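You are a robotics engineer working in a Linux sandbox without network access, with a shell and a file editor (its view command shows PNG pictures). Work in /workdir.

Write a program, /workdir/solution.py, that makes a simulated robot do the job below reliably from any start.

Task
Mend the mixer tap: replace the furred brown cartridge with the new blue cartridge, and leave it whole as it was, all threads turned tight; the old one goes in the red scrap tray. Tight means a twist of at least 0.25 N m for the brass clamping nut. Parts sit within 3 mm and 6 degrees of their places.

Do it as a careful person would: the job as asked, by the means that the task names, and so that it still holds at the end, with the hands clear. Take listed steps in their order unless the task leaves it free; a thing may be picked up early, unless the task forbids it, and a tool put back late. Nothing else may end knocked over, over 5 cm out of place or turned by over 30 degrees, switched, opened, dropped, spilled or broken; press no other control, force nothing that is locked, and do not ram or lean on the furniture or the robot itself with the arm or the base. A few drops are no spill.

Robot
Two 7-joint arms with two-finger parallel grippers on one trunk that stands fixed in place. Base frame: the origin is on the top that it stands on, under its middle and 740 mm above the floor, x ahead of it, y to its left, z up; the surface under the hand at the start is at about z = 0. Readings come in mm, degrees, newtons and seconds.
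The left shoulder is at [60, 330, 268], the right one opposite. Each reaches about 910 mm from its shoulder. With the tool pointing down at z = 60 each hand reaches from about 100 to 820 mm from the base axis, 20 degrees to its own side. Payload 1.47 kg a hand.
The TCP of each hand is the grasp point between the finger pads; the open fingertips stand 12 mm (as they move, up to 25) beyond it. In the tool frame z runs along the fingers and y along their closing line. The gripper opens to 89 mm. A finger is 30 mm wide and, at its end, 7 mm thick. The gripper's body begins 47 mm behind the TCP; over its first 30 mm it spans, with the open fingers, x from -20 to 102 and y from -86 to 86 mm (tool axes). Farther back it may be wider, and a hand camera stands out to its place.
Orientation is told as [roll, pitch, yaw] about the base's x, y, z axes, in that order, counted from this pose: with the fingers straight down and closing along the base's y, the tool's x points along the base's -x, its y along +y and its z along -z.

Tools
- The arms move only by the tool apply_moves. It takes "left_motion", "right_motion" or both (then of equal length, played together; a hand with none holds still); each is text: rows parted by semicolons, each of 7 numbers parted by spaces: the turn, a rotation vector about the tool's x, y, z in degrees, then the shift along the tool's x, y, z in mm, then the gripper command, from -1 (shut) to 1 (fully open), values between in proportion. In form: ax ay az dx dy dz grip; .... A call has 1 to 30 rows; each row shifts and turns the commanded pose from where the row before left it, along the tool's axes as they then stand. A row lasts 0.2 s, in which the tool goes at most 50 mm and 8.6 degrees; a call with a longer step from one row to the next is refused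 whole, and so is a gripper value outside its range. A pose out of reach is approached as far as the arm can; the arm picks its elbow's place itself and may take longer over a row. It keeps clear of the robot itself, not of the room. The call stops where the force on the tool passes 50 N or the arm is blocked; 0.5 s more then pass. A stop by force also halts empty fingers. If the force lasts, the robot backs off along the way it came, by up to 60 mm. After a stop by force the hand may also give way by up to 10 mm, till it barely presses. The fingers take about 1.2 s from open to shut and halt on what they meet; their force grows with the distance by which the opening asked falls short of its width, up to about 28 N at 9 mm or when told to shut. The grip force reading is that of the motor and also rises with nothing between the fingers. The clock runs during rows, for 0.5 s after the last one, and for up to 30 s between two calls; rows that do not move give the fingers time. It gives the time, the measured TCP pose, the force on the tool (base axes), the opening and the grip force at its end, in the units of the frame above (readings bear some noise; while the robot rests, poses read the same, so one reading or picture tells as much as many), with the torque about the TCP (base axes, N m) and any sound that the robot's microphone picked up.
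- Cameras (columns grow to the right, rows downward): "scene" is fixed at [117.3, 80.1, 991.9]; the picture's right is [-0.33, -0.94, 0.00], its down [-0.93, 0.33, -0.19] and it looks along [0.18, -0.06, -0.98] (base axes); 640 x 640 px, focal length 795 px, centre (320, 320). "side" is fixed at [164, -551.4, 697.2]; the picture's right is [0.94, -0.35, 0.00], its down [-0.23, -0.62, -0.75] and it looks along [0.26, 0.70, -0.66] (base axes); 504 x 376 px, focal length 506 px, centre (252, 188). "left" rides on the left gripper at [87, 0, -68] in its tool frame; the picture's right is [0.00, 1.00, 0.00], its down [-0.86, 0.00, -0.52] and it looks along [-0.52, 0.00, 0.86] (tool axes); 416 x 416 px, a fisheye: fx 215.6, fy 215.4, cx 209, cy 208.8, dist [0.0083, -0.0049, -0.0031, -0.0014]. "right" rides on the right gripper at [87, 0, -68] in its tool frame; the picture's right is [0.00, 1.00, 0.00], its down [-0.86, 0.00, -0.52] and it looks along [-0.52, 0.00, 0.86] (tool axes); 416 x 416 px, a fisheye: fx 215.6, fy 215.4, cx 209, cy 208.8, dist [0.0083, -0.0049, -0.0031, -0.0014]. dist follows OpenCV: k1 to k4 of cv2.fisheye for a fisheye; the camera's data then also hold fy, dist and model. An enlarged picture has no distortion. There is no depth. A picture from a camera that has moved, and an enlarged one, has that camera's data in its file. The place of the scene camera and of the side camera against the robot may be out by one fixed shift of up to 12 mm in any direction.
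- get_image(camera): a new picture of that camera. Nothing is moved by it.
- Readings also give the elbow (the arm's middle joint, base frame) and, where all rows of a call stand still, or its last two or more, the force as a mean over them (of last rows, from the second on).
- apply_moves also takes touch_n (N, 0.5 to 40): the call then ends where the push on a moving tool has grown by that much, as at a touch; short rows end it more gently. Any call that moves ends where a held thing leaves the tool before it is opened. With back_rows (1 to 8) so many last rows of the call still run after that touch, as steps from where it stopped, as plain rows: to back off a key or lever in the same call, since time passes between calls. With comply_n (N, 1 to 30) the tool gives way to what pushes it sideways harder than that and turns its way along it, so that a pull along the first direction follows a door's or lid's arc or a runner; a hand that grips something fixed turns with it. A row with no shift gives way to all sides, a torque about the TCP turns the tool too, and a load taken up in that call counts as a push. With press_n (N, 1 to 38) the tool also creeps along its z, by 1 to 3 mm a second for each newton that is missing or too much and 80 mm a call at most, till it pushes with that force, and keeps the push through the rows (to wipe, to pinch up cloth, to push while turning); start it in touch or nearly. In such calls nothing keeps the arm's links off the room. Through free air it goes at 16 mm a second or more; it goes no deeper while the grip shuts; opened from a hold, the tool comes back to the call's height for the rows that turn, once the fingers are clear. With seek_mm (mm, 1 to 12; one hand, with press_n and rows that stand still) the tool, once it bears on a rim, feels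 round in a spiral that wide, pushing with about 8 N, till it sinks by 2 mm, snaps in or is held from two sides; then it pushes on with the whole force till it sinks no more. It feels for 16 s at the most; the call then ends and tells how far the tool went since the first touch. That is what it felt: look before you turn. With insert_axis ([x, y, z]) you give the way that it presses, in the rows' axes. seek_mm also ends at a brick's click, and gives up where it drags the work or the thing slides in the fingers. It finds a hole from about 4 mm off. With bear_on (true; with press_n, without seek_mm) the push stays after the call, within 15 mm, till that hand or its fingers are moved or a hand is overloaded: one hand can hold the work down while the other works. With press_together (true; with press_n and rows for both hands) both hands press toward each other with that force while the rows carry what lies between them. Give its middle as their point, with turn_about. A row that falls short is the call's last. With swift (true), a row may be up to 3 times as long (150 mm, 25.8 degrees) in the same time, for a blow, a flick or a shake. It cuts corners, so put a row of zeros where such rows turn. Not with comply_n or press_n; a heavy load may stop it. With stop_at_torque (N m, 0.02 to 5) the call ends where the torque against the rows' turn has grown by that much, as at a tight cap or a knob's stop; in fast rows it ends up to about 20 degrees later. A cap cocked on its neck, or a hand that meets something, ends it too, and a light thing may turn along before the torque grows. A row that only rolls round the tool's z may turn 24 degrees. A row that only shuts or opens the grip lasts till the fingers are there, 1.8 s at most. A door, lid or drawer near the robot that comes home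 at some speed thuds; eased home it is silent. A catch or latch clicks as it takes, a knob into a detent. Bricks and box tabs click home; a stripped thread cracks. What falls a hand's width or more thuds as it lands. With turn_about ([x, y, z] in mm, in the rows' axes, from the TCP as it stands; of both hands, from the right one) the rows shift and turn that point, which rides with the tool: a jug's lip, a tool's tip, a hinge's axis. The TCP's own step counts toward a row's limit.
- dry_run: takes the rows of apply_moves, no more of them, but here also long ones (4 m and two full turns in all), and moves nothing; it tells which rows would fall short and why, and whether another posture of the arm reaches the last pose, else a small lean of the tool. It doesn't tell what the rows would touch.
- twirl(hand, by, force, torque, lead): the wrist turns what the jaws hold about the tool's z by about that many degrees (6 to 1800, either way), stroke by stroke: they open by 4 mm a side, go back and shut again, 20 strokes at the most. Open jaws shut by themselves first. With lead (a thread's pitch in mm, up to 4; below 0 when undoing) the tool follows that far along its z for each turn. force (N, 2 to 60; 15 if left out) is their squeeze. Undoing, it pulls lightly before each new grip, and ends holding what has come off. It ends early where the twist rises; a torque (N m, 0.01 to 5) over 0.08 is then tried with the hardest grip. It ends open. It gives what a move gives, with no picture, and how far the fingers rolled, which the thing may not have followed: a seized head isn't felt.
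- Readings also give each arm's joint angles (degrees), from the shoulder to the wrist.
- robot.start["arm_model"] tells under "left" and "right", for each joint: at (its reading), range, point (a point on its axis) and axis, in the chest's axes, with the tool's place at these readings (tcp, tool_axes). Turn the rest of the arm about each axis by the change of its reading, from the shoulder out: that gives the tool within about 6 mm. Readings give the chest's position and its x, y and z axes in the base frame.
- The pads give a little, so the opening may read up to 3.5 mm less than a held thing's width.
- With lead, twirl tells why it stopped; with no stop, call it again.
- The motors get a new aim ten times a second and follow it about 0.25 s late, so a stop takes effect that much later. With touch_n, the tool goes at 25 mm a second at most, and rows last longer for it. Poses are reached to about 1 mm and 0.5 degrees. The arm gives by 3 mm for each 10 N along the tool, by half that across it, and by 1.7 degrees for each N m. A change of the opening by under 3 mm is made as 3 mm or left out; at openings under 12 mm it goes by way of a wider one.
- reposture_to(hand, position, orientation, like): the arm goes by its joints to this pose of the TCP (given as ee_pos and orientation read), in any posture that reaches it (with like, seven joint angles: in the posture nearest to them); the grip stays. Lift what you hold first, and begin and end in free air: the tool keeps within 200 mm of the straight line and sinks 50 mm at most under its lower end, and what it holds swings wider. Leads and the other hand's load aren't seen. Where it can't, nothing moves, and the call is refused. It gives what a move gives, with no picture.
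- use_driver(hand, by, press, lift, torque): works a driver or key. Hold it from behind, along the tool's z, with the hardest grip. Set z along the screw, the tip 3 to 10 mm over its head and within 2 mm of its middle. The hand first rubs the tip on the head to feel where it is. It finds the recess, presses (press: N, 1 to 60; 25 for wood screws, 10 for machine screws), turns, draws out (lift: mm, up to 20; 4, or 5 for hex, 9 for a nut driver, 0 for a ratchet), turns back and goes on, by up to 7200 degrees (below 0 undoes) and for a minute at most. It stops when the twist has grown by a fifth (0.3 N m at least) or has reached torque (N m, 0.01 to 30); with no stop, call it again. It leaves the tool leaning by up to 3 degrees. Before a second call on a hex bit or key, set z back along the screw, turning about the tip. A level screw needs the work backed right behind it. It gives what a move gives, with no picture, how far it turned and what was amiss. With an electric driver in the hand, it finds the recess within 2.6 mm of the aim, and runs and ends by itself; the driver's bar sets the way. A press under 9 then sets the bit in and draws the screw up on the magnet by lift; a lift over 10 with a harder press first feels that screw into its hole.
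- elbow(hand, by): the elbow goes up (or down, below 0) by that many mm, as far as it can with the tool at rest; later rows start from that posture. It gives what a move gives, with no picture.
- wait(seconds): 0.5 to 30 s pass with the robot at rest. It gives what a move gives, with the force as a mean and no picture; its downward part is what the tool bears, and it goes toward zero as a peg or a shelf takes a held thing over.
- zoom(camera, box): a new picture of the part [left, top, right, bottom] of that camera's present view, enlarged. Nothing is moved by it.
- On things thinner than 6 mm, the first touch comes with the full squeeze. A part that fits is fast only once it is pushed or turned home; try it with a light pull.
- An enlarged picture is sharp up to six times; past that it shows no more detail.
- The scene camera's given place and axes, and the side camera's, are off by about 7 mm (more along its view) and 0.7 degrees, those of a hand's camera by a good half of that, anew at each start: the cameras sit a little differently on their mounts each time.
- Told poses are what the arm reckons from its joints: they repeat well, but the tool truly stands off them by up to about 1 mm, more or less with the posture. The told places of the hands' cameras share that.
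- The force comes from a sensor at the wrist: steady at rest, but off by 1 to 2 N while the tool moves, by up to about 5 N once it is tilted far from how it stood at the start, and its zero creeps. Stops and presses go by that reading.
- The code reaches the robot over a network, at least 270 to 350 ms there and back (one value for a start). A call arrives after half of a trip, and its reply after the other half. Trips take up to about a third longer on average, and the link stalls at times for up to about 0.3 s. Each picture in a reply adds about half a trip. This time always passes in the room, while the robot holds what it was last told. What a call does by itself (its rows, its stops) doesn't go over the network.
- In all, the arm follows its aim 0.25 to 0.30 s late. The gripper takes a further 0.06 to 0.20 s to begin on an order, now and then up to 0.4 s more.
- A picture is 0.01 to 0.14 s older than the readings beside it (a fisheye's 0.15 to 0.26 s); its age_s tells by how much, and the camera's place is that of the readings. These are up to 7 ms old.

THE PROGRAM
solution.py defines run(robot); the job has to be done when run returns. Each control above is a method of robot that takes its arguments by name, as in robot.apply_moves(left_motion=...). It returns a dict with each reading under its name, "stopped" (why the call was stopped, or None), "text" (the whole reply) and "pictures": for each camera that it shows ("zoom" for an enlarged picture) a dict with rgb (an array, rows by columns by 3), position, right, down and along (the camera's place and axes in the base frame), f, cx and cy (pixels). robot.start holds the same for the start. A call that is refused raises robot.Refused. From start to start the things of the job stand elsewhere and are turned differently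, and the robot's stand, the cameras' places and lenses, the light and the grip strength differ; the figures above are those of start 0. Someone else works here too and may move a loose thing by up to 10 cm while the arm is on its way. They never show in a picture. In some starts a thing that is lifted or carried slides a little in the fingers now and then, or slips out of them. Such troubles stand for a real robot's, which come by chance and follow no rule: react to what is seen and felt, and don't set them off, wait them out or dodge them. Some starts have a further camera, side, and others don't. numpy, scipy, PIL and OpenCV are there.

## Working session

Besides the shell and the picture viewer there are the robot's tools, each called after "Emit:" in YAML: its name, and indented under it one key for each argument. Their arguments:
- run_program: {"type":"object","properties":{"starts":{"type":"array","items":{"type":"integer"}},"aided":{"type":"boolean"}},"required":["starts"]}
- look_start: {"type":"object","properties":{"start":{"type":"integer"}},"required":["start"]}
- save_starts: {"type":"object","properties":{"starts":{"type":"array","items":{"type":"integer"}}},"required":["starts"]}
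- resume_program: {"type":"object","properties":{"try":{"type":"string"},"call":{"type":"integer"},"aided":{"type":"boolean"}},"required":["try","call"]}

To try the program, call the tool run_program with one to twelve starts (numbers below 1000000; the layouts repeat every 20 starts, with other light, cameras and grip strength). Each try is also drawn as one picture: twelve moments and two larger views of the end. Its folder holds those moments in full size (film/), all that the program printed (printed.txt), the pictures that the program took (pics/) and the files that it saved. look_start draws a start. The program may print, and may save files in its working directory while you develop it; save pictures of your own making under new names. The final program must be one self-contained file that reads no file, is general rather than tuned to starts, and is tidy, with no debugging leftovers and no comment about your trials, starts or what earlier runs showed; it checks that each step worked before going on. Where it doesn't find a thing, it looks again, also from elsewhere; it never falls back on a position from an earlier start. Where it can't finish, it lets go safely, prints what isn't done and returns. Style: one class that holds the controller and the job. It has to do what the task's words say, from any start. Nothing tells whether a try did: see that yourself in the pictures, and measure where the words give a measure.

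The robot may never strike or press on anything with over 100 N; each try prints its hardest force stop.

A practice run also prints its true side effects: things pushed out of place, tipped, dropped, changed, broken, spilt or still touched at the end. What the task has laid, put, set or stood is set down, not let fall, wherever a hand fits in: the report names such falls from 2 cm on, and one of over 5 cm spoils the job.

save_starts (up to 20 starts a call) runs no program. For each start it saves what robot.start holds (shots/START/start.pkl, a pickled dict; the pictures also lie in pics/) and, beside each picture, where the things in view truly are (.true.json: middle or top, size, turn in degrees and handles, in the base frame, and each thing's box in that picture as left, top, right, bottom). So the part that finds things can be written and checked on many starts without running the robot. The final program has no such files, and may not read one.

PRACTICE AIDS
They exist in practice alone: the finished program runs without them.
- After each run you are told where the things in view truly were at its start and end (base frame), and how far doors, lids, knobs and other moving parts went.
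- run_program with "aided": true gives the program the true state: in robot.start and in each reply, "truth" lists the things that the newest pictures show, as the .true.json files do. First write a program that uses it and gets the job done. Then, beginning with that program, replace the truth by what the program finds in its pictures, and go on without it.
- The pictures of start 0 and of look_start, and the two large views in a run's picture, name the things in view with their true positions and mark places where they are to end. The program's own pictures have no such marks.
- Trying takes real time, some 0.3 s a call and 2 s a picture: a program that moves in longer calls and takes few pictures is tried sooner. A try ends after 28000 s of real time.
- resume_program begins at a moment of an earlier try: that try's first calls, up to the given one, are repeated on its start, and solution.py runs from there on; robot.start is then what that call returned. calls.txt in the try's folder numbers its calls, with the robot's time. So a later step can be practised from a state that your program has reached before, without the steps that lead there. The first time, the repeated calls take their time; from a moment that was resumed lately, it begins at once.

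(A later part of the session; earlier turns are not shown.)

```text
truly, at the end (base frame, mm): new blue cartridge middle [303.0, 134.0, 113.0], turned -90.0 degrees; yellow limit ring middle [304.0, 134.0, 130.0], turned -90.0 degrees; chrome dome cover middle [305.0, 135.0, 104.0], turned -68.0 degrees; chrome tap lever middle [277.0, 135.0, 152.0], turned -90.0 degrees; black lever cap middle [305.0, 135.0, 169.0], turned -106.0 degrees; furred brown cartridge middle [327.0, -127.0, 53.0], turned -90.0 degrees; red scrap tray top [330.0, -127.0, 14.0], turned -90.0 degrees; tap body middle [282.0, 135.0, 52.0], turned -90.0 degrees; tap service board middle [340.0, 135.0, 5.0], turned -90.0 degrees; tap leaflet middle [597.0, 104.0, 133.0], turned -91.0 degrees; red scrap tray middle [330.0, -127.0, 25.0], turned -90.0 degrees; orange towel middle [342.0, -319.0, 23.0], its own corners [[318.0, -363.0, 3.0], [451.0, -435.0, 11.0], [455.0, -369.0, 25.0], [205.0, -308.0, 3.0]], 26% lying open
 [-0.1, -0.9, 0.6] Tz 0.0 gap 36.0 stopped in row 8 (left hand): it sank and bears again, or is held from two sides; the commanded pose is now the measured one  inhand [ 0.3  0.2 19.8] yaw -90 tilt 4
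   fitted {'name': 'yellow limit ring', 'centre': [307.0, 135.0, 138.0], 'size': [36.0, 36.0, 12.0], 'yaw': -90.0, 'tilt': 23, 'foot_top_z': [125.0, 151.0]}
   seen lever [408.0, 270.0, 26.0] -90.0 0
   at grip [408.0, 270.0, 26.0]
178 lever grip t 383.3 [436.9, 270.3, 38.3] [0.0, 0.0, 0.1] F [0.0, -0.3, 0.2] Tz -0.01 gap 41.5   inhand [28.9 -0.2 12.3] yaw -90 tilt 0
179 lever lifted t 385.4 [436.1, 269.8, 199.9] [0.0, -0.1, 0.0] F [0.2, -0.1, -0.9] Tz -0.01 gap 41.5   inhand [30.1  0.2 13.8] yaw -90 tilt 0
181 lever over t 388.3 [304.6, 134.8, 192.1] [0.0, -0.1, 0.1] F [0.1, -0.1, -0.9] Tz -0.01 gap 41.5   inhand [30.6  0.3 14. ] yaw -90 tilt 0
183 lever touch t 391.1 [306.1, 134.5, 169.3] [0.0, -0.3, 0.1] F [2.7, 1.0, -1.2] Tz 0.01 gap 41.5 stopped in row 7 (left hand): the force on the tool changed by as much as was asked; the commanded pose now lies on the row's line  inhand [30.2 -0.4 14.1] yaw -90 tilt 0
184 lever press t 393.6 [307.6, 134.8, 161.1] [-0.2, -0.4, 0.1] F [-3.5, 8.4, 22.9] Tz -0.02 gap 41.5  ['heard: snap'] inhand [30.7  0.3  8.9] yaw -90 tilt 0
   fitted {'name': 'chrome tap lever', 'centre': [277.0, 135.0, 152.0], 'size': [42.0, 99.0, 31.0], 'yaw': -90.0, 'tilt': 0, 'foot_top_z': [137.0, 168.0]}
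   seen cap [435.0, 339.0, 17.0] -70.0 0
   at grip [435.0, 339.0, 17.0]
191 cap grip t 403.9 [434.9, 338.9, 38.3] [0.0, 0.1, 19.9] F [0.1, 0.0, 0.2] Tz -0.02 gap 18.7   inhand [-0.2  0.1 21.3] yaw -90 tilt 0
192 cap lifted t 406.0 [434.9, 339.1, 208.4] [0.0, 0.0, 19.8] F [0.1, 0.1, 0.0] Tz -0.01 gap 18.7   inhand [ 0.3 -1.1 21.4] yaw -90 tilt 0
194 cap over t 409.3 [305.6, 134.0, 208.1] [0.2, 0.1, 0.2] F [0.1, 0.1, 0.0] Tz -0.01 gap 18.7   inhand [ 0.6 -0.1 22.1] yaw -104 tilt 0
196 cap touch t 411.7 [305.4, 134.6, 190.7] [0.1, 0.0, 0.3] F [0.2, -1.1, -2.0] Tz 0.01 gap 18.7 stopped in row 5 (left hand): the force on the tool changed by as much as was asked; the commanded pose now lies on the row's line ['heard: snap'] inhand [ 0.4  0.4 21.7] yaw -104 tilt 0
197 cap press t 414.2 [305.9, 134.6, 189.7] [0.2, 0.1, 0.3] F [-7.5, 6.8, 17.7] Tz 0.01 gap 18.7   inhand [ 0.9  0.3 20.7] yaw -105 tilt 0
   fitted {'name': 'black lever cap', 'centre': [305.0, 135.0, 169.0], 'size': [19.0, 19.0, 14.0], 'yaw': -106.0, 'tilt': 0, 'foot_top_z': [162.0, 176.0]}

start 10: the program ran to its end; ended at 414 s after 203 calls; force stops 0; side effects: none; picture: runs/016_start10/film.png
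truly, at the start (base frame, mm): new blue cartridge middle [292.0, 13.0, 49.0], turned 122.0 degrees; yellow limit ring middle [305.0, 135.0, 129.0], turned -90.0 degrees; chrome dome cover middle [305.0, 135.0, 102.0], turned -90.0 degrees; chrome tap lever middle [276.0, 135.0, 152.0], turned -90.0 degrees; black lever cap middle [305.0, 135.0, 169.0], turned -90.0 degrees; red scrap tray top [330.0, -127.0, 14.0], turned -90.0 degrees; red scrap tray middle [330.0, -127.0, 25.0], turned -90.0 degrees; tap body middle [281.0, 135.0, 52.0], turned -90.0 degrees; tap service board middle [340.0, 135.0, 5.0], turned -90.0 degrees; tap leaflet middle [603.0, 108.0, 133.0], turned -90.0 degrees; orange towel middle [342.0, -319.0, 23.0], its own corners [[318.0, -363.0, 3.0], [451.0, -435.0, 11.0], [455.0, -369.0, 25.0], [205.0, -308.0, 3.0]], 26% lying open
truly, at the end (base frame, mm): new blue cartridge middle [304.0, 134.0, 113.0], turned -96.0 degrees; yellow limit ring middle [305.0, 135.0, 129.0], turned -89.0 degrees; chrome dome cover middle [305.0, 135.0, 102.0], turned -88.0 degrees; chrome tap lever middle [277.0, 135.0, 152.0], turned -91.0 degrees; black lever cap middle [305.0, 134.0, 169.0], turned -90.0 degrees; furred brown cartridge middle [329.0, -127.0, 53.0], turned -91.0 degrees; red scrap tray top [330.0, -127.0, 14.0], turned -90.0 degrees; tap body middle [282.0, 135.0, 52.0], turned -90.0 degrees; tap service board middle [340.0, 135.0, 5.0], turned -90.0 degrees; tap leaflet middle [603.0, 108.0, 133.0], turned -90.0 degrees; red scrap tray middle [330.0, -127.0, 25.0], turned -90.0 degrees; orange towel middle [342.0, -319.0, 23.0], its own corners [[318.0, -363.0, 3.0], [451.0, -435.0, 11.0], [455.0, -369.0, 25.0], [205.0, -308.0, 3.0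]], 26% lying open
ose now lies on the row's lin  inhand [ 0.8  0.4 20.4] yaw -89 tilt 0
174 ring press t 370.9 [305.9, 134.6, 149.3] [0.0, 0.0, 0.2] F [-0.5, 0.1, 2.7] Tz 0.0 gap 36.1   inhand [ 0.9  0.4 20.3] yaw -89 tilt 0
   fitted {'name': 'yellow limit ring', 'centre': [305.0, 135.0, 129.0], 'size': [36.0, 36.0, 12.0], 'yaw': -89.0, 'tilt': 0, 'foot_top_z': [123.0, 135.0]}
   seen lever [407.0, 269.0, 26.0] -89.0 0
   at grip [407.0, 269.0, 26.0]
181 lever grip t 380.8 [435.3, 269.0, 38.2] [0.0, 0.0, 0.8] F [0.5, 0.3, 0.5] Tz -0.01 gap 41.6   inhand [28.3  0.4 12.2] yaw -91 tilt 0
182 lever lifted t 382.8 [435.2, 268.7, 200.1] [0.0, 0.0, 0.8] F [0.9, -0.2, -1.2] Tz -0.01 gap 41.6   inhand [28.2  0.7 13.1] yaw -91 tilt 0
184 lever over t 385.7 [304.9, 134.4, 192.6] [-0.1, 0.0, 0.8] F [0.6, -0.1, -1.1] Tz 0.0 gap 41.6   inhand [27.9  0.  12.6] yaw -91 tilt 0
186 lever touch t 387.9 [305.0, 134.3, 177.4] [0.0, 0.0, 0.8] F [0.4, 0.0, -1.1] Tz -0.02 gap 41.6 stopped in row 5 (left hand): the force on the tool changed by as much as was asked; the commanded pose now lies on the row's line  inhand [28.   0.1 13.4] yaw -91 tilt 0
187 lever press t 390.4 [306.1, 134.7, 161.1] [-0.1, -0.3, 0.9] F [-5.9, 8.6, 22.5] Tz 0.02 gap 41.6  ['heard: snap'] inhand [29.1  0.8  8.9] yaw -91 tilt 0
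   fitted {'name': 'chrome tap lever', 'centre': [277.0, 135.0, 152.0], 'size': [42.0, 99.0, 31.0], 'yaw': -91.0, 'tilt': 0, 'foot_top_z': [137.0, 168.0]}
   seen cap [435.0, 339.0, 17.0] -70.0 0
   at grip [435.0, 339.0, 18.0]
194 cap grip t 400.2 [434.3, 338.7, 37.3] [0.0, 0.3, 20.0] F [0.6, -0.4, 0.0] Tz -0.02 gap 19.1   inhand [-0.9  0.  19.3] yaw -90 tilt 2
195 cap lifted t 402.2 [433.8, 338.6, 207.9] [0.1, 0.3, 20.0] F [0.9, 0.0, -0.2] Tz -0.01 gap 19.1   inhand [-1.4 -0.1 19.9] yaw -90 tilt 2
197 cap over t 405.5 [304.9, 134.6, 208.3] [0.0, 0.2, 0.1] F [0.8, 0.1, -0.1] Tz -0.02 gap 19.1   inhand [-1.2  0.4 19.3] yaw -90 tilt 2
199 cap touch t 407.8 [304.5, 134.2, 188.5] [0.0, 0.3, 0.1] F [3.1, -3.2, -6.1] Tz 0.0 gap 18.7 stopped in row 5 (left hand): the force on the tool changed by as much as was asked; the commanded pose now lies on the row's line ['heard: snap'] inhand [-0.6 -0.2 19.5] yaw -90 tilt 1
200 cap press t 410.2 [304.5, 134.3, 187.8] [-0.1, 0.3, 0.1] F [-7.8, 2.9, 16.8] Tz 0.01 gap 18.7   inhand [-0.6 -0.3 18.8] yaw -90 tilt 0
   fitted {'name': 'black lever cap', 'centre': [305.0, 134.0, 169.0], 'size': [19.0, 19.0, 14.0], 'yaw': -90.0, 'tilt': 0, 'foot_top_z': [162.0, 176.0]}

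start 11: the program ran to its end; ended at 250 s after 126 calls; force stops 0; side effects: none; picture: runs/016_start11/film.png
truly, at the start (base frame, mm): new blue cartridge middle [258.0, 25.0, 49.0], turned -117.0 degrees; yellow limit ring middle [305.0, 135.0, 129.0], turned -90.0 degrees; chrome dome cover middle [305.0, 135.0, 102.0], turned -90.0 degrees; chrome tap lever middle [276.0, 135.0, 152.0], turned -90.0 degrees; black lever cap middle [305.0, 135.0, 169.0], turned -90.0 degrees; red scrap tray top [330.0, -127.0, 14.0], turned -90.0 degrees; red scrap tray middle [330.0, -127.0, 25.0], turned -90.0 degrees; tap body middle [281.0, 135.0, 52.0], turned -90.0 degrees; tap service board middle [340.0, 135.0, 5.0], turned -90.0 degrees; tap leaflet middle [599.0, 165.0, 133.0], turned -90.0 degrees; orange towel middle [342.0, -319.0, 23.0], its own corners [[318.0, -363.0, 3.0], [451.0, -435.0, 11.0], [455.0, -369.0, 25.0], [205.0, -308.0, 3.0]], 26% lying open; teal work t-shirt middle [361.0, 594.0, 46.0], its own corners (two of the hem, then the upper outer ends) [[404.0, 692.0, 2.0], [385.0, 660.0, 1.0], [321.0, 691.0, 31.0], [335.0, 690.0, 4.0]], the middle of its top edge [339.0, 535.0, 79.0], 12% lying open
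truly, at the end (base frame, mm): new blue cartridge middle [304.0, 135.0, 113.0], turned -90.0 degrees; yellow limit ring middle [366.0, 340.0, 16.0], turned -58.0 degrees; brass clamping nut middle [522.0, 393.0, 21.0], turned 105.0 degrees; chrome dome cover middle [360.0, 420.0, 30.0], turned -70.0 degrees; chrome tap lever middle [407.0, 269.0, 26.0], turned -90.0 degrees; black lever cap middle [435.0, 340.0, 17.0], turned -70.0 degrees; furred brown cartridge middle [328.0, -128.0, 53.0], turned -84.0 degrees; red scrap tray top [330.0, -127.0, 14.0], turned -90.0 degrees; tap body middle [281.0, 135.0, 52.0], turned -90.0 degrees; tap service board middle [340.0, 135.0, 5.0], turned -90.0 degrees; tap leaflet middle [599.0, 165.0, 133.0], turned -90.0 degrees; red scrap tray middle [330.0, -127.0, 25.0], turned -90.0 degrees; orange towel middle [342.0, -319.0, 23.0], its own corners [[318.0, -363.0, 3.0], [451.0, -435.0, 11.0], [455.0, -369.0, 25.0], [205.0, -308.0, 3.0]], 26% lying open
0] F [-0.5, 0.2, -0.3] Tz 0.0 gap 20.9   inhand [-1.5 -0.1 27.6] yaw 90 tilt 0
112 blue touch t 223.2 [305.4, 134.5, 140.9] [0.1, -0.2, 179.9] F [-1.2, 0.6, 0.9] Tz 0.0 gap 20.9 stopped in row 9 (left hand): the force on the tool changed by as much as was asked; the commanded pose now lies on the row's line  inhand [-1.3  0.5 27.9] yaw 90 tilt 0
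113 blue press t 225.6 [305.4, 134.4, 140.8] [0.0, -0.2, 179.9] F [-2.4, 1.7, 4.7] Tz 0.0 gap 20.9   inhand [-1.3  0.4 27.8] yaw 90 tilt 0
   fitted {'name': 'new blue cartridge', 'centre': [304.0, 135.0, 113.0], 'size': [30.0, 33.0, 78.0], 'yaw': -90.0, 'tilt': 0, 'foot_top_z': [74.0, 153.0]}
   seen nut [435.0, 414.0, 25.0] 120.0 0
   at grip [435.0, 414.0, 25.0]
120 nut grip t 239.2 [434.8, 413.6, 39.9] [0.1, -0.1, 30.0] F [-0.1, 0.6, 0.5] Tz 0.0 gap 42.5   inhand [-0.3  0.2 14.9] yaw 90 tilt 0
121 nut lifted t 241.6 [434.8, 413.7, 200.1] [-0.2, 0.0, 30.0] F [-0.3, 0.4, 0.2] Tz 0.0 gap 25.6 stopped in row 6 (left hand): the held thing left the tool; the commanded pose is now the measured one ['heard: thud'] inhand [-62.5 -53.6 176.3] yaw 105 tilt 104
LOST nut ['chest axes: [[1.0, 0.0, 0.0], [0.0, 1.0, 0.0], [0.0, 0.0, 1.0]]', 'heard: thud', 'stopped in row 6 (left hand): the held thing left the tool; the commanded pose is now the measured one']
blue {'name': 'new blue cartridge', 'centre': [304.0, 135.0, 113.0], 'size': [30.0, 33.0, 78.0], 'yaw': -90.0, 'tilt': 0, 'foot_top_z': [74.0, 153.0]}
ring {'name': 'yellow limit ring', 'centre': [366.0, 340.0, 16.0], 'size': [36.0, 36.0, 12.0], 'yaw': -58.0, 'tilt': 0, 'foot_top_z': [10.0, 22.0]}
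dome {'name': 'chrome dome cover', 'centre': [360.0, 420.0, 30.0], 'size': [55.0, 55.0, 40.0], 'yaw': -70.0, 'tilt': 0, 'foot_top_z': [10.0, 51.0]}
lever {'name': 'chrome tap lever', 'centre': [407.0, 269.0, 26.0], 'size': [42.0, 99.0, 31.0], 'yaw': -90.0, 'tilt': 0, 'foot_top_z': [10.0, 41.0]}
cap {'name': 'black lever cap', 'centre': [435.0, 340.0, 17.0], 'size': [19.0, 19.0, 14.0], 'yaw': -70.0, 'tilt': 0, 'foot_top_z': [10.0, 24.0]}
tray {'name': 'red scrap tray', 'centre': [330.0, -127.0, 25.0], 'size': [110.0, 90.0, 30.0], 'yaw': -90.0, 'tilt': 0, 'foot_top_z': [10.0, 40.0]}
brown {'name': 'furred brown cartridge', 'centre': [328.0, -128.0, 53.0], 'size': [30.0, 33.0, 78.0], 'yaw': -84.0, 'tilt': 0, 'foot_top_z': [14.0, 93.0]}
nut {'name': 'brass clamping nut', 'centre': [522.0, 393.0, 21.0], 'size': [43.0, 49.0, 29.0], 'yaw': 105.0, 'tilt': 90, 'foot_top_z': [0.0, 43.0]}

start 12: the program ran to its end; ended at 257 s after 127 calls; force stops 0; side effects: none; picture: runs/016_start12/film.png
truly, at the start (base frame, mm): new blue cartridge middle [210.0, -12.0, 49.0], turned 117.0 degrees; yellow limit ring middle [305.0, 135.0, 129.0], turned -90.0 degrees; chrome dome cover middle [305.0, 135.0, 102.0], turned -90.0 degrees; chrome tap lever middle [276.0, 135.0, 152.0], turned -90.0 degrees; black lever cap middle [305.0, 135.0, 169.0], turned -90.0 degrees; red scrap tray top [330.0, -127.0, 14.0], turned -90.0 degrees; red scrap tray middle [330.0, -127.0, 25.0], turned -90.0 degrees; tap body middle [281.0, 135.0, 52.0], turned -90.0 degrees; orange towel middle [342.0, -320.0, 23.0], its own corners [[318.0, -364.0, 3.0], [451.0, -435.0, 11.0], [455.0, -369.0, 25.0], [205.0, -308.0, 3.0]], 26% lying open; tap service board middle [340.0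, 135.0, 5.0], turned -90.0 degrees; tap leaflet middle [607.0, 120.0, 133.0], turned -92.0 degrees
truly, at the end (base frame, mm): new blue cartridge middle [309.0, 135.0, 122.0], turned -82.0 degrees; yellow limit ring middle [364.0, 339.0, 16.0], turned -80.0 degrees; brass clamping nut middle [381.0, 490.0, 15.0], turned -92.0 degrees; chrome dome cover middle [355.0, 425.0, 30.0], turned -57.0 degrees; chrome tap lever middle [406.0, 270.0, 26.0], turned -90.0 degrees; black lever cap middle [434.0, 340.0, 17.0], turned -72.0 degrees; furred brown cartridge middle [328.0, -127.0, 53.0], turned -90.0 degrees; red scrap tray top [330.0, -127.0, 14.0], turned -90.0 degrees; tap body middle [281.0, 135.0, 52.0], turned -90.0 degrees; tap service board middle [340.0, 135.0, 5.0], turned -90.0 degrees; tap leaflet middle [607.0, 120.0, 133.0], turned -92.0 degrees; red scrap tray middle [330.0, -127.0, 25.0], turned -90.0 degrees; orange towel middle [342.0, -320.0, 23.0], its own corners [[318.0, -364.0, 3.0], [451.0, -435.0, 11.0], [455.0, -369.0, 25.0], [205.0, -308.0, 3.0]], 26% lying open
[-0.3, -0.1, -0.1] Tz 0.0 gap 20.7 stopped in row 6 (left hand): the force on the tool changed by as much as was asked; the commanded pose now lies on the row's line  inhand [ 1.6 -0.1 28.8] yaw -83 tilt 2
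113 blue press t 219.0 [306.1, 134.8, 152.7] [-0.1, 0.2, 0.0] F [0.4, 0.1, 4.5] Tz 0.0 gap 20.7   inhand [ 2.   0.3 28.7] yaw -83 tilt 2
114 blue seek t 236.0 [309.1, 135.4, 151.2] [-0.5, -0.8, 0.1] F [1.3, -0.3, 5.0] Tz 0.0 gap 20.7   inhand [ 2.5 -0.2 28.2] yaw -82 tilt 6
   fitted {'name': 'new blue cartridge', 'centre': [309.0, 135.0, 122.0], 'size': [30.0, 33.0, 78.0], 'yaw': -82.0, 'tilt': 10, 'foot_top_z': [80.0, 164.0]}
   seen nut [434.0, 415.0, 25.0] 120.0 0
   at grip [434.0, 415.0, 25.0]
121 nut grip t 247.0 [434.8, 414.8, 40.4] [0.1, 0.1, 30.1] F [-0.1, -0.3, 0.5] Tz 0.01 gap 42.5   inhand [ 0.6  0.5 15.4] yaw 90 tilt 0
122 nut lifted t 249.2 [434.9, 415.4, 200.4] [0.2, 0.2, 30.1] F [0.3, -0.4, 0.2] Tz -0.01 gap 25.5 stopped in row 6 (left hand): the held thing left the tool; the commanded pose is now the measured one ['heard: thud'] inhand [  9.8  92.8 183.8] yaw -123 tilt 173
LOST nut ['chest axes: [[1.0, 0.0, 0.0], [0.0, 1.0, 0.0], [0.0, 0.0, 1.0]]', 'heard: thud', 'stopped in row 6 (left hand): the held thing left the tool; the commanded pose is now the measured one']
blue {'name': 'new blue cartridge', 'centre': [309.0, 135.0, 122.0], 'size': [30.0, 33.0, 78.0], 'yaw': -82.0, 'tilt': 10, 'foot_top_z': [80.0, 164.0]}
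ring {'name': 'yellow limit ring', 'centre': [364.0, 339.0, 16.0], 'size': [36.0, 36.0, 12.0], 'yaw': -80.0, 'tilt': 0, 'foot_top_z': [10.0, 22.0]}
dome {'name': 'chrome dome cover', 'centre': [355.0, 425.0, 30.0], 'size': [55.0, 55.0, 40.0], 'yaw': -57.0, 'tilt': 0, 'foot_top_z': [10.0, 51.0]}
lever {'name': 'chrome tap lever', 'centre': [406.0, 270.0, 26.0], 'size': [42.0, 99.0, 31.0], 'yaw': -90.0, 'tilt': 0, 'foot_top_z': [10.0, 41.0]}
cap {'name': 'black lever cap', 'centre': [434.0, 340.0, 17.0], 'size': [19.0, 19.0, 14.0], 'yaw': -72.0, 'tilt': 0, 'foot_top_z': [10.0, 24.0]}
tray {'name': 'red scrap tray', 'centre': [330.0, -127.0, 25.0], 'size': [110.0, 90.0, 30.0], 'yaw': -90.0, 'tilt': 0, 'foot_top_z': [10.0, 40.0]}
brown {'name': 'furred brown cartridge', 'centre': [328.0, -127.0, 53.0], 'size': [30.0, 33.0, 78.0], 'yaw': -90.0, 'tilt': 0, 'foot_top_z': [14.0, 93.0]}
nut {'name': 'brass clamping nut', 'centre': [381.0, 490.0, 15.0], 'size': [43.0, 49.0, 29.0], 'yaw': -92.0, 'tilt': 178, 'foot_top_z': [0.0, 30.0]}

start 13: the program ran to its end; ended at 424 s after 198 calls; force stops 0; side effects: none; picture: runs/016_start13/film.png
truly, at the start (base frame, mm): new blue cartridge middle [307.0, 35.0, 49.0], turned 30.0 degrees; yellow limit ring middle [305.0, 135.0, 129.0], turned -90.0 degrees; chrome dome cover middle [305.0, 135.0, 102.0], turned -90.0 degrees; chrome tap lever middle [276.0, 135.0, 152.0], turned -90.0 degrees; black lever cap middle [305.0, 135.0, 169.0], turned -90.0 degrees; red scrap tray top [300.0, -120.0, 14.0], turned -34.0 degrees; tap body middle [281.0, 135.0, 52.0], turned -90.0 degrees; tap leaflet middle [598.0, 172.0, 133.0], turned -90.0 degrees; red scrap tray middle [300.0, -120.0, 25.0], turned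 -34.0 degrees; tap service board middle [340.0, 135.0, 5.0], turned -90.0 degrees; teal work t-shirt middle [361.0, 594.0, 46.0], its own corners (two of the hem, then the upper outer ends) [[404.0, 692.0, 2.0], [385.0, 660.0, 1.0], [321.0, 690.0, 31.0], [336.0, 690.0, 4.0]], the middle of its top edge [339.0, 535.0, 79.0], 12% lying open
truly, at the end (base frame, mm): new blue cartridge middle [304.0, 134.0, 113.0], turned -90.0 degrees; yellow limit ring middle [305.0, 134.0, 130.0], turned -90.0 degrees; chrome dome cover middle [305.0, 135.0, 104.0], turned -97.0 degrees; chrome tap lever middle [277.0, 135.0, 152.0], turned -91.0 degrees; black lever cap middle [463.0, 360.0, 17.0], turned -27.0 degrees; furred brown cartridge middle [299.0, -120.0, 53.0], turned -90.0 degrees; red scrap tray top [300.0, -120.0, 14.0], turned -34.0 degrees; tap body middle [282.0, 135.0, 52.0], turned -90.0 degrees; tap service board middle [340.0, 135.0, 5.0], turned -90.0 degrees; tap leaflet middle [598.0, 172.0, 133.0], turned -90.0 degrees; red scrap tray middle [300.0, -120.0, 25.0], turned -34.0 degrees; orange towel middle [342.0, -320.0, 23.0], its own corners [[318.0, -364.0, 3.0], [451.0, -435.0, 11.0], [455.0, -369.0, 25.0], [205.0, -308.0, 3.0]], 26% lying open
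   0.4 12.5] yaw -91 tilt 0
184 lever touch t 401.7 [305.0, 134.3, 176.8] [0.0, 0.1, -0.1] F [-0.1, -1.3, -1.4] Tz 0.01 gap 41.6 stopped in row 6 (left hand): the force on the tool changed by as much as was asked; the commanded pose now lies on the row's line  inhand [28.   0.7 12.8] yaw -90 tilt 0
185 lever press t 404.2 [306.4, 134.7, 159.8] [0.0, -0.2, 0.0] F [-7.3, 7.6, 22.0] Tz 0.04 gap 41.6  ['heard: snap'] inhand [29.4  0.3  7.7] yaw -91 tilt 0
   fitted {'name': 'chrome tap lever', 'centre': [277.0, 135.0, 152.0], 'size': [42.0, 99.0, 31.0], 'yaw': -91.0, 'tilt': 0, 'foot_top_z': [137.0, 168.0]}
   seen cap [435.0, 340.0, 17.0] -71.0 0
   at grip [435.0, 340.0, 17.0]
192 cap grip t 414.8 [435.1, 340.3, 37.7] [0.0, 0.1, 20.0] F [-0.1, -0.8, -0.4] Tz 0.01 gap 18.9   inhand [ 0.2 -0.2 20.7] yaw -91 tilt 0
193 cap lifted t 416.2 [434.9, 340.2, 136.6] [-0.1, -0.2, 20.1] F [-0.6, -0.9, -0.5] Tz 0.01 gap 0.0 stopped in row 4 (left hand): the held thing left the tool; the commanded pose is now the measured one  inhand [-32.8   9.1 119.7] yaw -47 tilt 180
LOST cap ['chest position: [0.1, 0.1, 267.9]', 'chest axes: [[1.0, -0.0001, 0.0], [0.0001, 1.0, 0.0], [0.0, 0.0, 1.0]]', 'stopped in row 4 (left hand): the held thing left the tool; the commanded pose is now the measured one']
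blue {'name': 'new blue cartridge', 'centre': [304.0, 134.0, 113.0], 'size': [30.0, 33.0, 78.0], 'yaw': -90.0, 'tilt': 0, 'foot_top_z': [74.0, 152.0]}
ring {'name': 'yellow limit ring', 'centre': [305.0, 134.0, 130.0], 'size': [36.0, 36.0, 12.0], 'yaw': -90.0, 'tilt': 0, 'foot_top_z': [124.0, 136.0]}
dome {'name': 'chrome dome cover', 'centre': [305.0, 135.0, 104.0], 'size': [55.0, 55.0, 40.0], 'yaw': -97.0, 'tilt': 0, 'foot_top_z': [83.0, 124.0]}
lever {'name': 'chrome tap lever', 'centre': [277.0, 135.0, 152.0], 'size': [42.0, 99.0, 31.0], 'yaw': -91.0, 'tilt': 0, 'foot_top_z': [137.0, 168.0]}
cap {'name': 'black lever cap', 'centre': [463.0, 360.0, 17.0], 'size': [19.0, 19.0, 14.0], 'yaw': -27.0, 'tilt': 180, 'foot_top_z': [10.0, 24.0]}
tray {'name': 'red scrap tray', 'centre': [300.0, -120.0, 25.0], 'size': [110.0, 90.0, 30.0], 'yaw': -34.0, 'tilt': 0, 'foot_top_z': [10.0, 40.0]}
brown {'name': 'furred brown cartridge', 'centre': [299.0, -120.0, 53.0], 'size': [30.0, 33.0, 78.0], 'yaw': -90.0, 'tilt': 0, 'foot_top_z': [14.0, 93.0]}
nut {'name': 'brass clamping nut', 'centre': [305.0, 135.0, 100.0], 'size': [43.0, 49.0, 29.0], 'yaw': -15.0, 'tilt': 0, 'foot_top_z': [86.0, 115.0]}

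start 14: the program ran to its end; ended at 173 s after 84 calls; force stops 0; side effects: none; picture: runs/016_start14/film.png
truly, at the start (base frame, mm): new blue cartridge middle [294.0, 36.0, 49.0], turned -153.0 degrees; yellow limit ring middle [305.0, 135.0, 129.0], turned -90.0 degrees; chrome dome cover middle [305.0, 135.0, 102.0], turned -90.0 degrees; chrome tap lever middle [276.0, 135.0, 152.0], turned -90.0 degrees; black lever cap middle [305.0, 135.0, 169.0], turned -90.0 degrees; red scrap tray top [330.0, -127.0, 14.0], turned -90.0 degrees; tap body middle [281.0, 135.0, 52.0], turned -90.0 degrees; tap service board middle [340.0, 135.0, 5.0], turned -90.0 degrees; tap leaflet middle [610.0, 104.0, 133.0], turned -89.0 degrees; red scrap tray middle [330.0, -127.0, 25.0], turned -90.0 degrees; teal work t-shirt middle [361.0, 594.0, 46.0], its own corners (two of the hem, then the upper outer ends) [[404.0, 692.0, 2.0], [385.0, 660.0, 1.0], [321.0, 691.0, 31.0], [335.0, 690.0, 4.0]], the middle of its top edge [339.0, 535.0, 79.0], 12% lying open
truly, at the end (base frame, mm): new blue cartridge middle [294.0, 35.0, 49.0], turned -153.0 degrees; yellow limit ring middle [364.0, 339.0, 16.0], turned -79.0 degrees; brass clamping nut middle [305.0, 136.0, 125.0], turned -30.0 degrees; chrome dome cover middle [359.0, 419.0, 30.0], turned -70.0 degrees; chrome tap lever middle [406.0, 269.0, 26.0], turned -90.0 degrees; black lever cap middle [436.0, 339.0, 17.0], turned -70.0 degrees; furred brown cartridge middle [304.0, 135.0, 113.0], turned -90.0 degrees; red scrap tray top [330.0, -127.0, 14.0], turned -90.0 degrees; tap body middle [281.0, 135.0, 52.0], turned -90.0 degrees; tap service board middle [340.0, 135.0, 5.0], turned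 -90.0 degrees; tap leaflet middle [610.0, 104.0, 133.0], turned -89.0 degrees; red scrap tray middle [330.0, -127.0, 25.0], turned -90.0 degrees; orange towel middle [342.0, -319.0, 23.0], its own corners [[318.0, -363.0, 3.0], [451.0, -435.0, 11.0], [455.0, -369.0, 25.0], [205.0, -308.0, 3.0]], 26% lying open
ilt 0
   parked [359.0, 419.0, 30.0] 0
62 nut grip t 114.1 [305.0, 135.1, 116.9] [0.0, 0.2, 0.1] F [0.1, -0.1, 0.4] Tz 0.02 gap 42.2   inhand [-0.1 -0.1 16.9] yaw -90 tilt 0
64 crack t 116.3 [305.0, 135.1, 117.0] [0.0, 0.2, 12.0] F [-0.1, 0.3, 0.6] Tz 0.0 gap 42.2   inhand [-0.  -0.1 16. ] yaw -90 tilt 0
65 undo t 121.2 [305.1, 135.1, 118.0] [-0.1, 0.0, -59.9] F [0.8, -0.8, -0.2] Tz -0.03 gap 42.2   inhand [-0.  -0.1 16. ] yaw -90 tilt 0
69 undo t 133.6 [304.7, 135.5, 119.7] [0.1, 0.2, -59.7] F [2.0, 2.8, -1.9] Tz 0.0 gap 42.2   inhand [-0.6 -0.  16.7] yaw -150 tilt 0
73 undo t 146.2 [304.6, 135.4, 121.5] [-0.1, 0.0, -59.5] F [1.7, 2.9, -0.2] Tz -0.03 gap 42.2   inhand [-0.5  0.2 17.5] yaw 150 tilt 0
77 undo t 157.9 [304.5, 134.8, 123.5] [-0.1, -0.1, -120.0] F [0.2, 0.0, -0.6] Tz 0.0 gap 42.2   inhand [ 0.5  0.4 18.5] yaw 90 tilt 0
78 nut up t 160.8 [305.5, 135.4, 187.7] [0.1, -0.1, -120.2] F [-0.5, 0.1, 0.1] Tz -0.01 gap 32.3 stopped in row 12 (left hand): the held thing left the tool; the commanded pose is now the measured one  inhand [ 0.4 -0.8 62.7] yaw 90 tilt 12
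LOST nut ['chest position: [0.1, -0.0, 268.1]', 'chest axes: [[1.0, 0.0, 0.0], [0.0, 1.0, 0.0], [0.0, 0.0, 1.0]]', 'stopped in row 12 (left hand): the held thing left the tool; the commanded pose is now the measured one']
blue {'name': 'new blue cartridge', 'centre': [294.0, 35.0, 49.0], 'size': [30.0, 33.0, 78.0], 'yaw': -153.0, 'tilt': 0, 'foot_top_z': [10.0, 89.0]}
ring {'name': 'yellow limit ring', 'centre': [364.0, 339.0, 16.0], 'size': [36.0, 36.0, 12.0], 'yaw': -79.0, 'tilt': 0, 'foot_top_z': [10.0, 22.0]}
dome {'name': 'chrome dome cover', 'centre': [359.0, 419.0, 30.0], 'size': [55.0, 55.0, 40.0], 'yaw': -70.0, 'tilt': 0, 'foot_top_z': [10.0, 51.0]}
lever {'name': 'chrome tap lever', 'centre': [406.0, 269.0, 26.0], 'size': [42.0, 99.0, 31.0], 'yaw': -90.0, 'tilt': 0, 'foot_top_z': [10.0, 41.0]}
cap {'name': 'black lever cap', 'centre': [436.0, 339.0, 17.0], 'size': [19.0, 19.0, 14.0], 'yaw': -70.0, 'tilt': 0, 'foot_top_z': [10.0, 24.0]}
tray {'name': 'red scrap tray', 'centre': [330.0, -127.0, 25.0], 'size': [110.0, 90.0, 30.0], 'yaw': -90.0, 'tilt': 0, 'foot_top_z': [10.0, 40.0]}
brown {'name': 'furred brown cartridge', 'centre': [304.0, 135.0, 113.0], 'size': [30.0, 33.0, 78.0], 'yaw': -90.0, 'tilt': 0, 'foot_top_z': [74.0, 153.0]}
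nut {'name': 'brass clamping nut', 'centre': [305.0, 136.0, 125.0], 'size': [43.0, 49.0, 29.0], 'yaw': -30.0, 'tilt': 12, 'foot_top_z': [104.0, 146.0]}

start 15: the program ran to its end; ended at 414 s after 204 calls; force stops 0; side effects: none; picture: runs/016_start15/film.png
truly, at the start (base frame, mm): new blue cartridge middle [203.0, -11.0, 49.0], turned -46.0 degrees; yellow limit ring middle [305.0, 185.0, 129.0], turned -90.0 degrees; chrome dome cover middle [305.0, 185.0, 102.0], turned -90.0 degrees; chrome tap lever middle [276.0, 185.0, 152.0], turned -90.0 degrees; black lever cap middle [305.0, 185.0, 169.0], turned -90.0 degrees; red scrap tray top [330.0, -77.0, 14.0], turned -90.0 degrees; red scrap tray middle [330.0, -77.0, 25.0], turned -90.0 degrees; tap leaflet middle [615.0, 197.0, 133.0], turned -89.0 degrees; teal work t-shirt middle [361.0, 644.0, 46.0], its own corners (two of the hem, then the upper outer ends) [[404.0, 742.0, 2.0], [385.0, 710.0, 1.0], [321.0, 740.0, 31.0], [336.0, 740.0, 4.0]], the middle of its top edge [339.0, 585.0, 79.0], 12% lying open; tap body middle [281.0, 185.0, 52.0], turned -90.0 degrees; orange towel middle [342.0, -270.0, 23.0], its own corners [[318.0, -314.0, 3.0], [451.0, -385.0, 11.0], [455.0, -319.0, 25.0], [205.0, -258.0, 3.0]], 26% lying open; tap service board middle [340.0, 185.0, 5.0], turned -90.0 degrees
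truly, at the end (base frame, mm): new blue cartridge middle [303.0, 185.0, 113.0], turned -91.0 degrees; yellow limit ring middle [305.0, 185.0, 129.0], turned -91.0 degrees; chrome dome cover middle [305.0, 185.0, 102.0], turned -90.0 degrees; chrome tap lever middle [277.0, 185.0, 152.0], turned -90.0 degrees; black lever cap middle [305.0, 185.0, 169.0], turned -84.0 degrees; furred brown cartridge middle [329.0, -77.0, 53.0], turned -91.0 degrees; red scrap tray top [330.0, -77.0, 14.0], turned -90.0 degrees; tap body middle [282.0, 185.0, 52.0], turned -90.0 degrees; tap service board middle [340.0, 185.0, 5.0], turned -90.0 degrees; tap leaflet middle [615.0, 197.0, 133.0], turned -89.0 degrees; red scrap tray middle [330.0, -77.0, 25.0], turned -90.0 degrees; orange towel middle [342.0, -270.0, 23.0], its own corners [[318.0, -314.0, 3.0], [451.0, -385.0, 11.0], [455.0, -319.0, 25.0], [205.0, -258.0, 3.0]], 26% lying open
 pose now lies on the row's lin  inhand [ 0.4 -0.1 20.5] yaw -91 tilt 0
175 ring press t 368.1 [305.5, 184.8, 149.5] [0.1, 0.0, 0.0] F [0.0, 0.2, 3.1] Tz 0.0 gap 36.1   inhand [ 0.5  0.2 20.5] yaw -91 tilt 0
   fitted {'name': 'yellow limit ring', 'centre': [305.0, 185.0, 129.0], 'size': [36.0, 36.0, 12.0], 'yaw': -91.0, 'tilt': 0, 'foot_top_z': [123.0, 135.0]}
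   seen lever [406.0, 320.0, 26.0] -90.0 0
   at grip [406.0, 320.0, 26.0]
182 lever grip t 378.2 [434.7, 319.9, 37.8] [0.0, 0.1, 0.0] F [-0.3, 0.3, 0.7] Tz -0.01 gap 41.6   inhand [28.7  0.1 11.9] yaw -90 tilt 0
183 lever lifted t 380.3 [434.8, 319.7, 199.7] [0.1, 0.1, -0.1] F [-0.3, 0.1, -1.0] Tz 0.01 gap 41.6   inhand [28.8  0.2 12.8] yaw -90 tilt 0
185 lever over t 383.4 [305.4, 184.9, 192.4] [0.0, 0.1, -0.1] F [-0.4, -0.1, -0.8] Tz 0.0 gap 41.6   inhand [28.4  0.1 12.4] yaw -90 tilt 0
187 lever touch t 386.1 [305.5, 184.9, 165.7] [0.0, 0.1, 0.0] F [-0.7, 0.2, 1.4] Tz 0.0 gap 41.6 stopped in row 7 (left hand): the force on the tool changed by as much as was asked; the commanded pose now lies on the row's line  inhand [28.5  0.1 12.7] yaw -90 tilt 0
188 lever press t 388.6 [307.3, 184.9, 159.4] [0.0, -0.1, 0.1] F [-7.8, 7.5, 23.4] Tz 0.01 gap 41.6  ['heard: snap'] inhand [30.3  0.2  7.3] yaw -90 tilt 0
   fitted {'name': 'chrome tap lever', 'centre': [277.0, 185.0, 152.0], 'size': [42.0, 99.0, 31.0], 'yaw': -90.0, 'tilt': 0, 'foot_top_z': [137.0, 168.0]}
   seen cap [436.0, 389.0, 17.0] -70.0 0
   at grip [436.0, 389.0, 17.0]
195 cap grip t 399.1 [435.8, 388.9, 37.5] [0.3, 0.1, 19.8] F [-0.4, 0.3, 0.5] Tz 0.01 gap 18.7   inhand [-0.3 -0.1 20.5] yaw -90 tilt 0
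196 cap lifted t 401.2 [435.6, 388.7, 209.1] [0.3, 0.0, 19.8] F [-0.2, -0.2, 0.3] Tz 0.0 gap 18.7   inhand [ 0.5  0.4 20.1] yaw -85 tilt 0
198 cap over t 404.7 [304.8, 185.0, 208.3] [-0.1, 0.1, -0.2] F [-0.3, 0.0, 0.3] Tz 0.02 gap 18.7   inhand [-0.2  0.  20.3] yaw -85 tilt 0
200 cap touch t 407.3 [305.7, 184.7, 190.1] [-0.1, 0.1, -0.2] F [0.0, 0.2, 1.2] Tz 0.01 gap 18.7 stopped in row 6 (left hand): the force on the tool changed by as much as was asked; the commanded pose now lies on the row's line  inhand [ 0.7  0.3 20.1] yaw -85 tilt 0
201 cap press t 409.9 [305.8, 184.9, 188.7] [-0.2, 0.2, -0.2] F [-6.9, 4.9, 16.8] Tz 0.0 gap 18.7  ['heard: snap'] inhand [ 0.7  0.2 19.7] yaw -84 tilt 0
   fitted {'name': 'black lever cap', 'centre': [305.0, 185.0, 169.0], 'size': [19.0, 19.0, 14.0], 'yaw': -84.0, 'tilt': 0, 'foot_top_z': [162.0, 176.0]}
```

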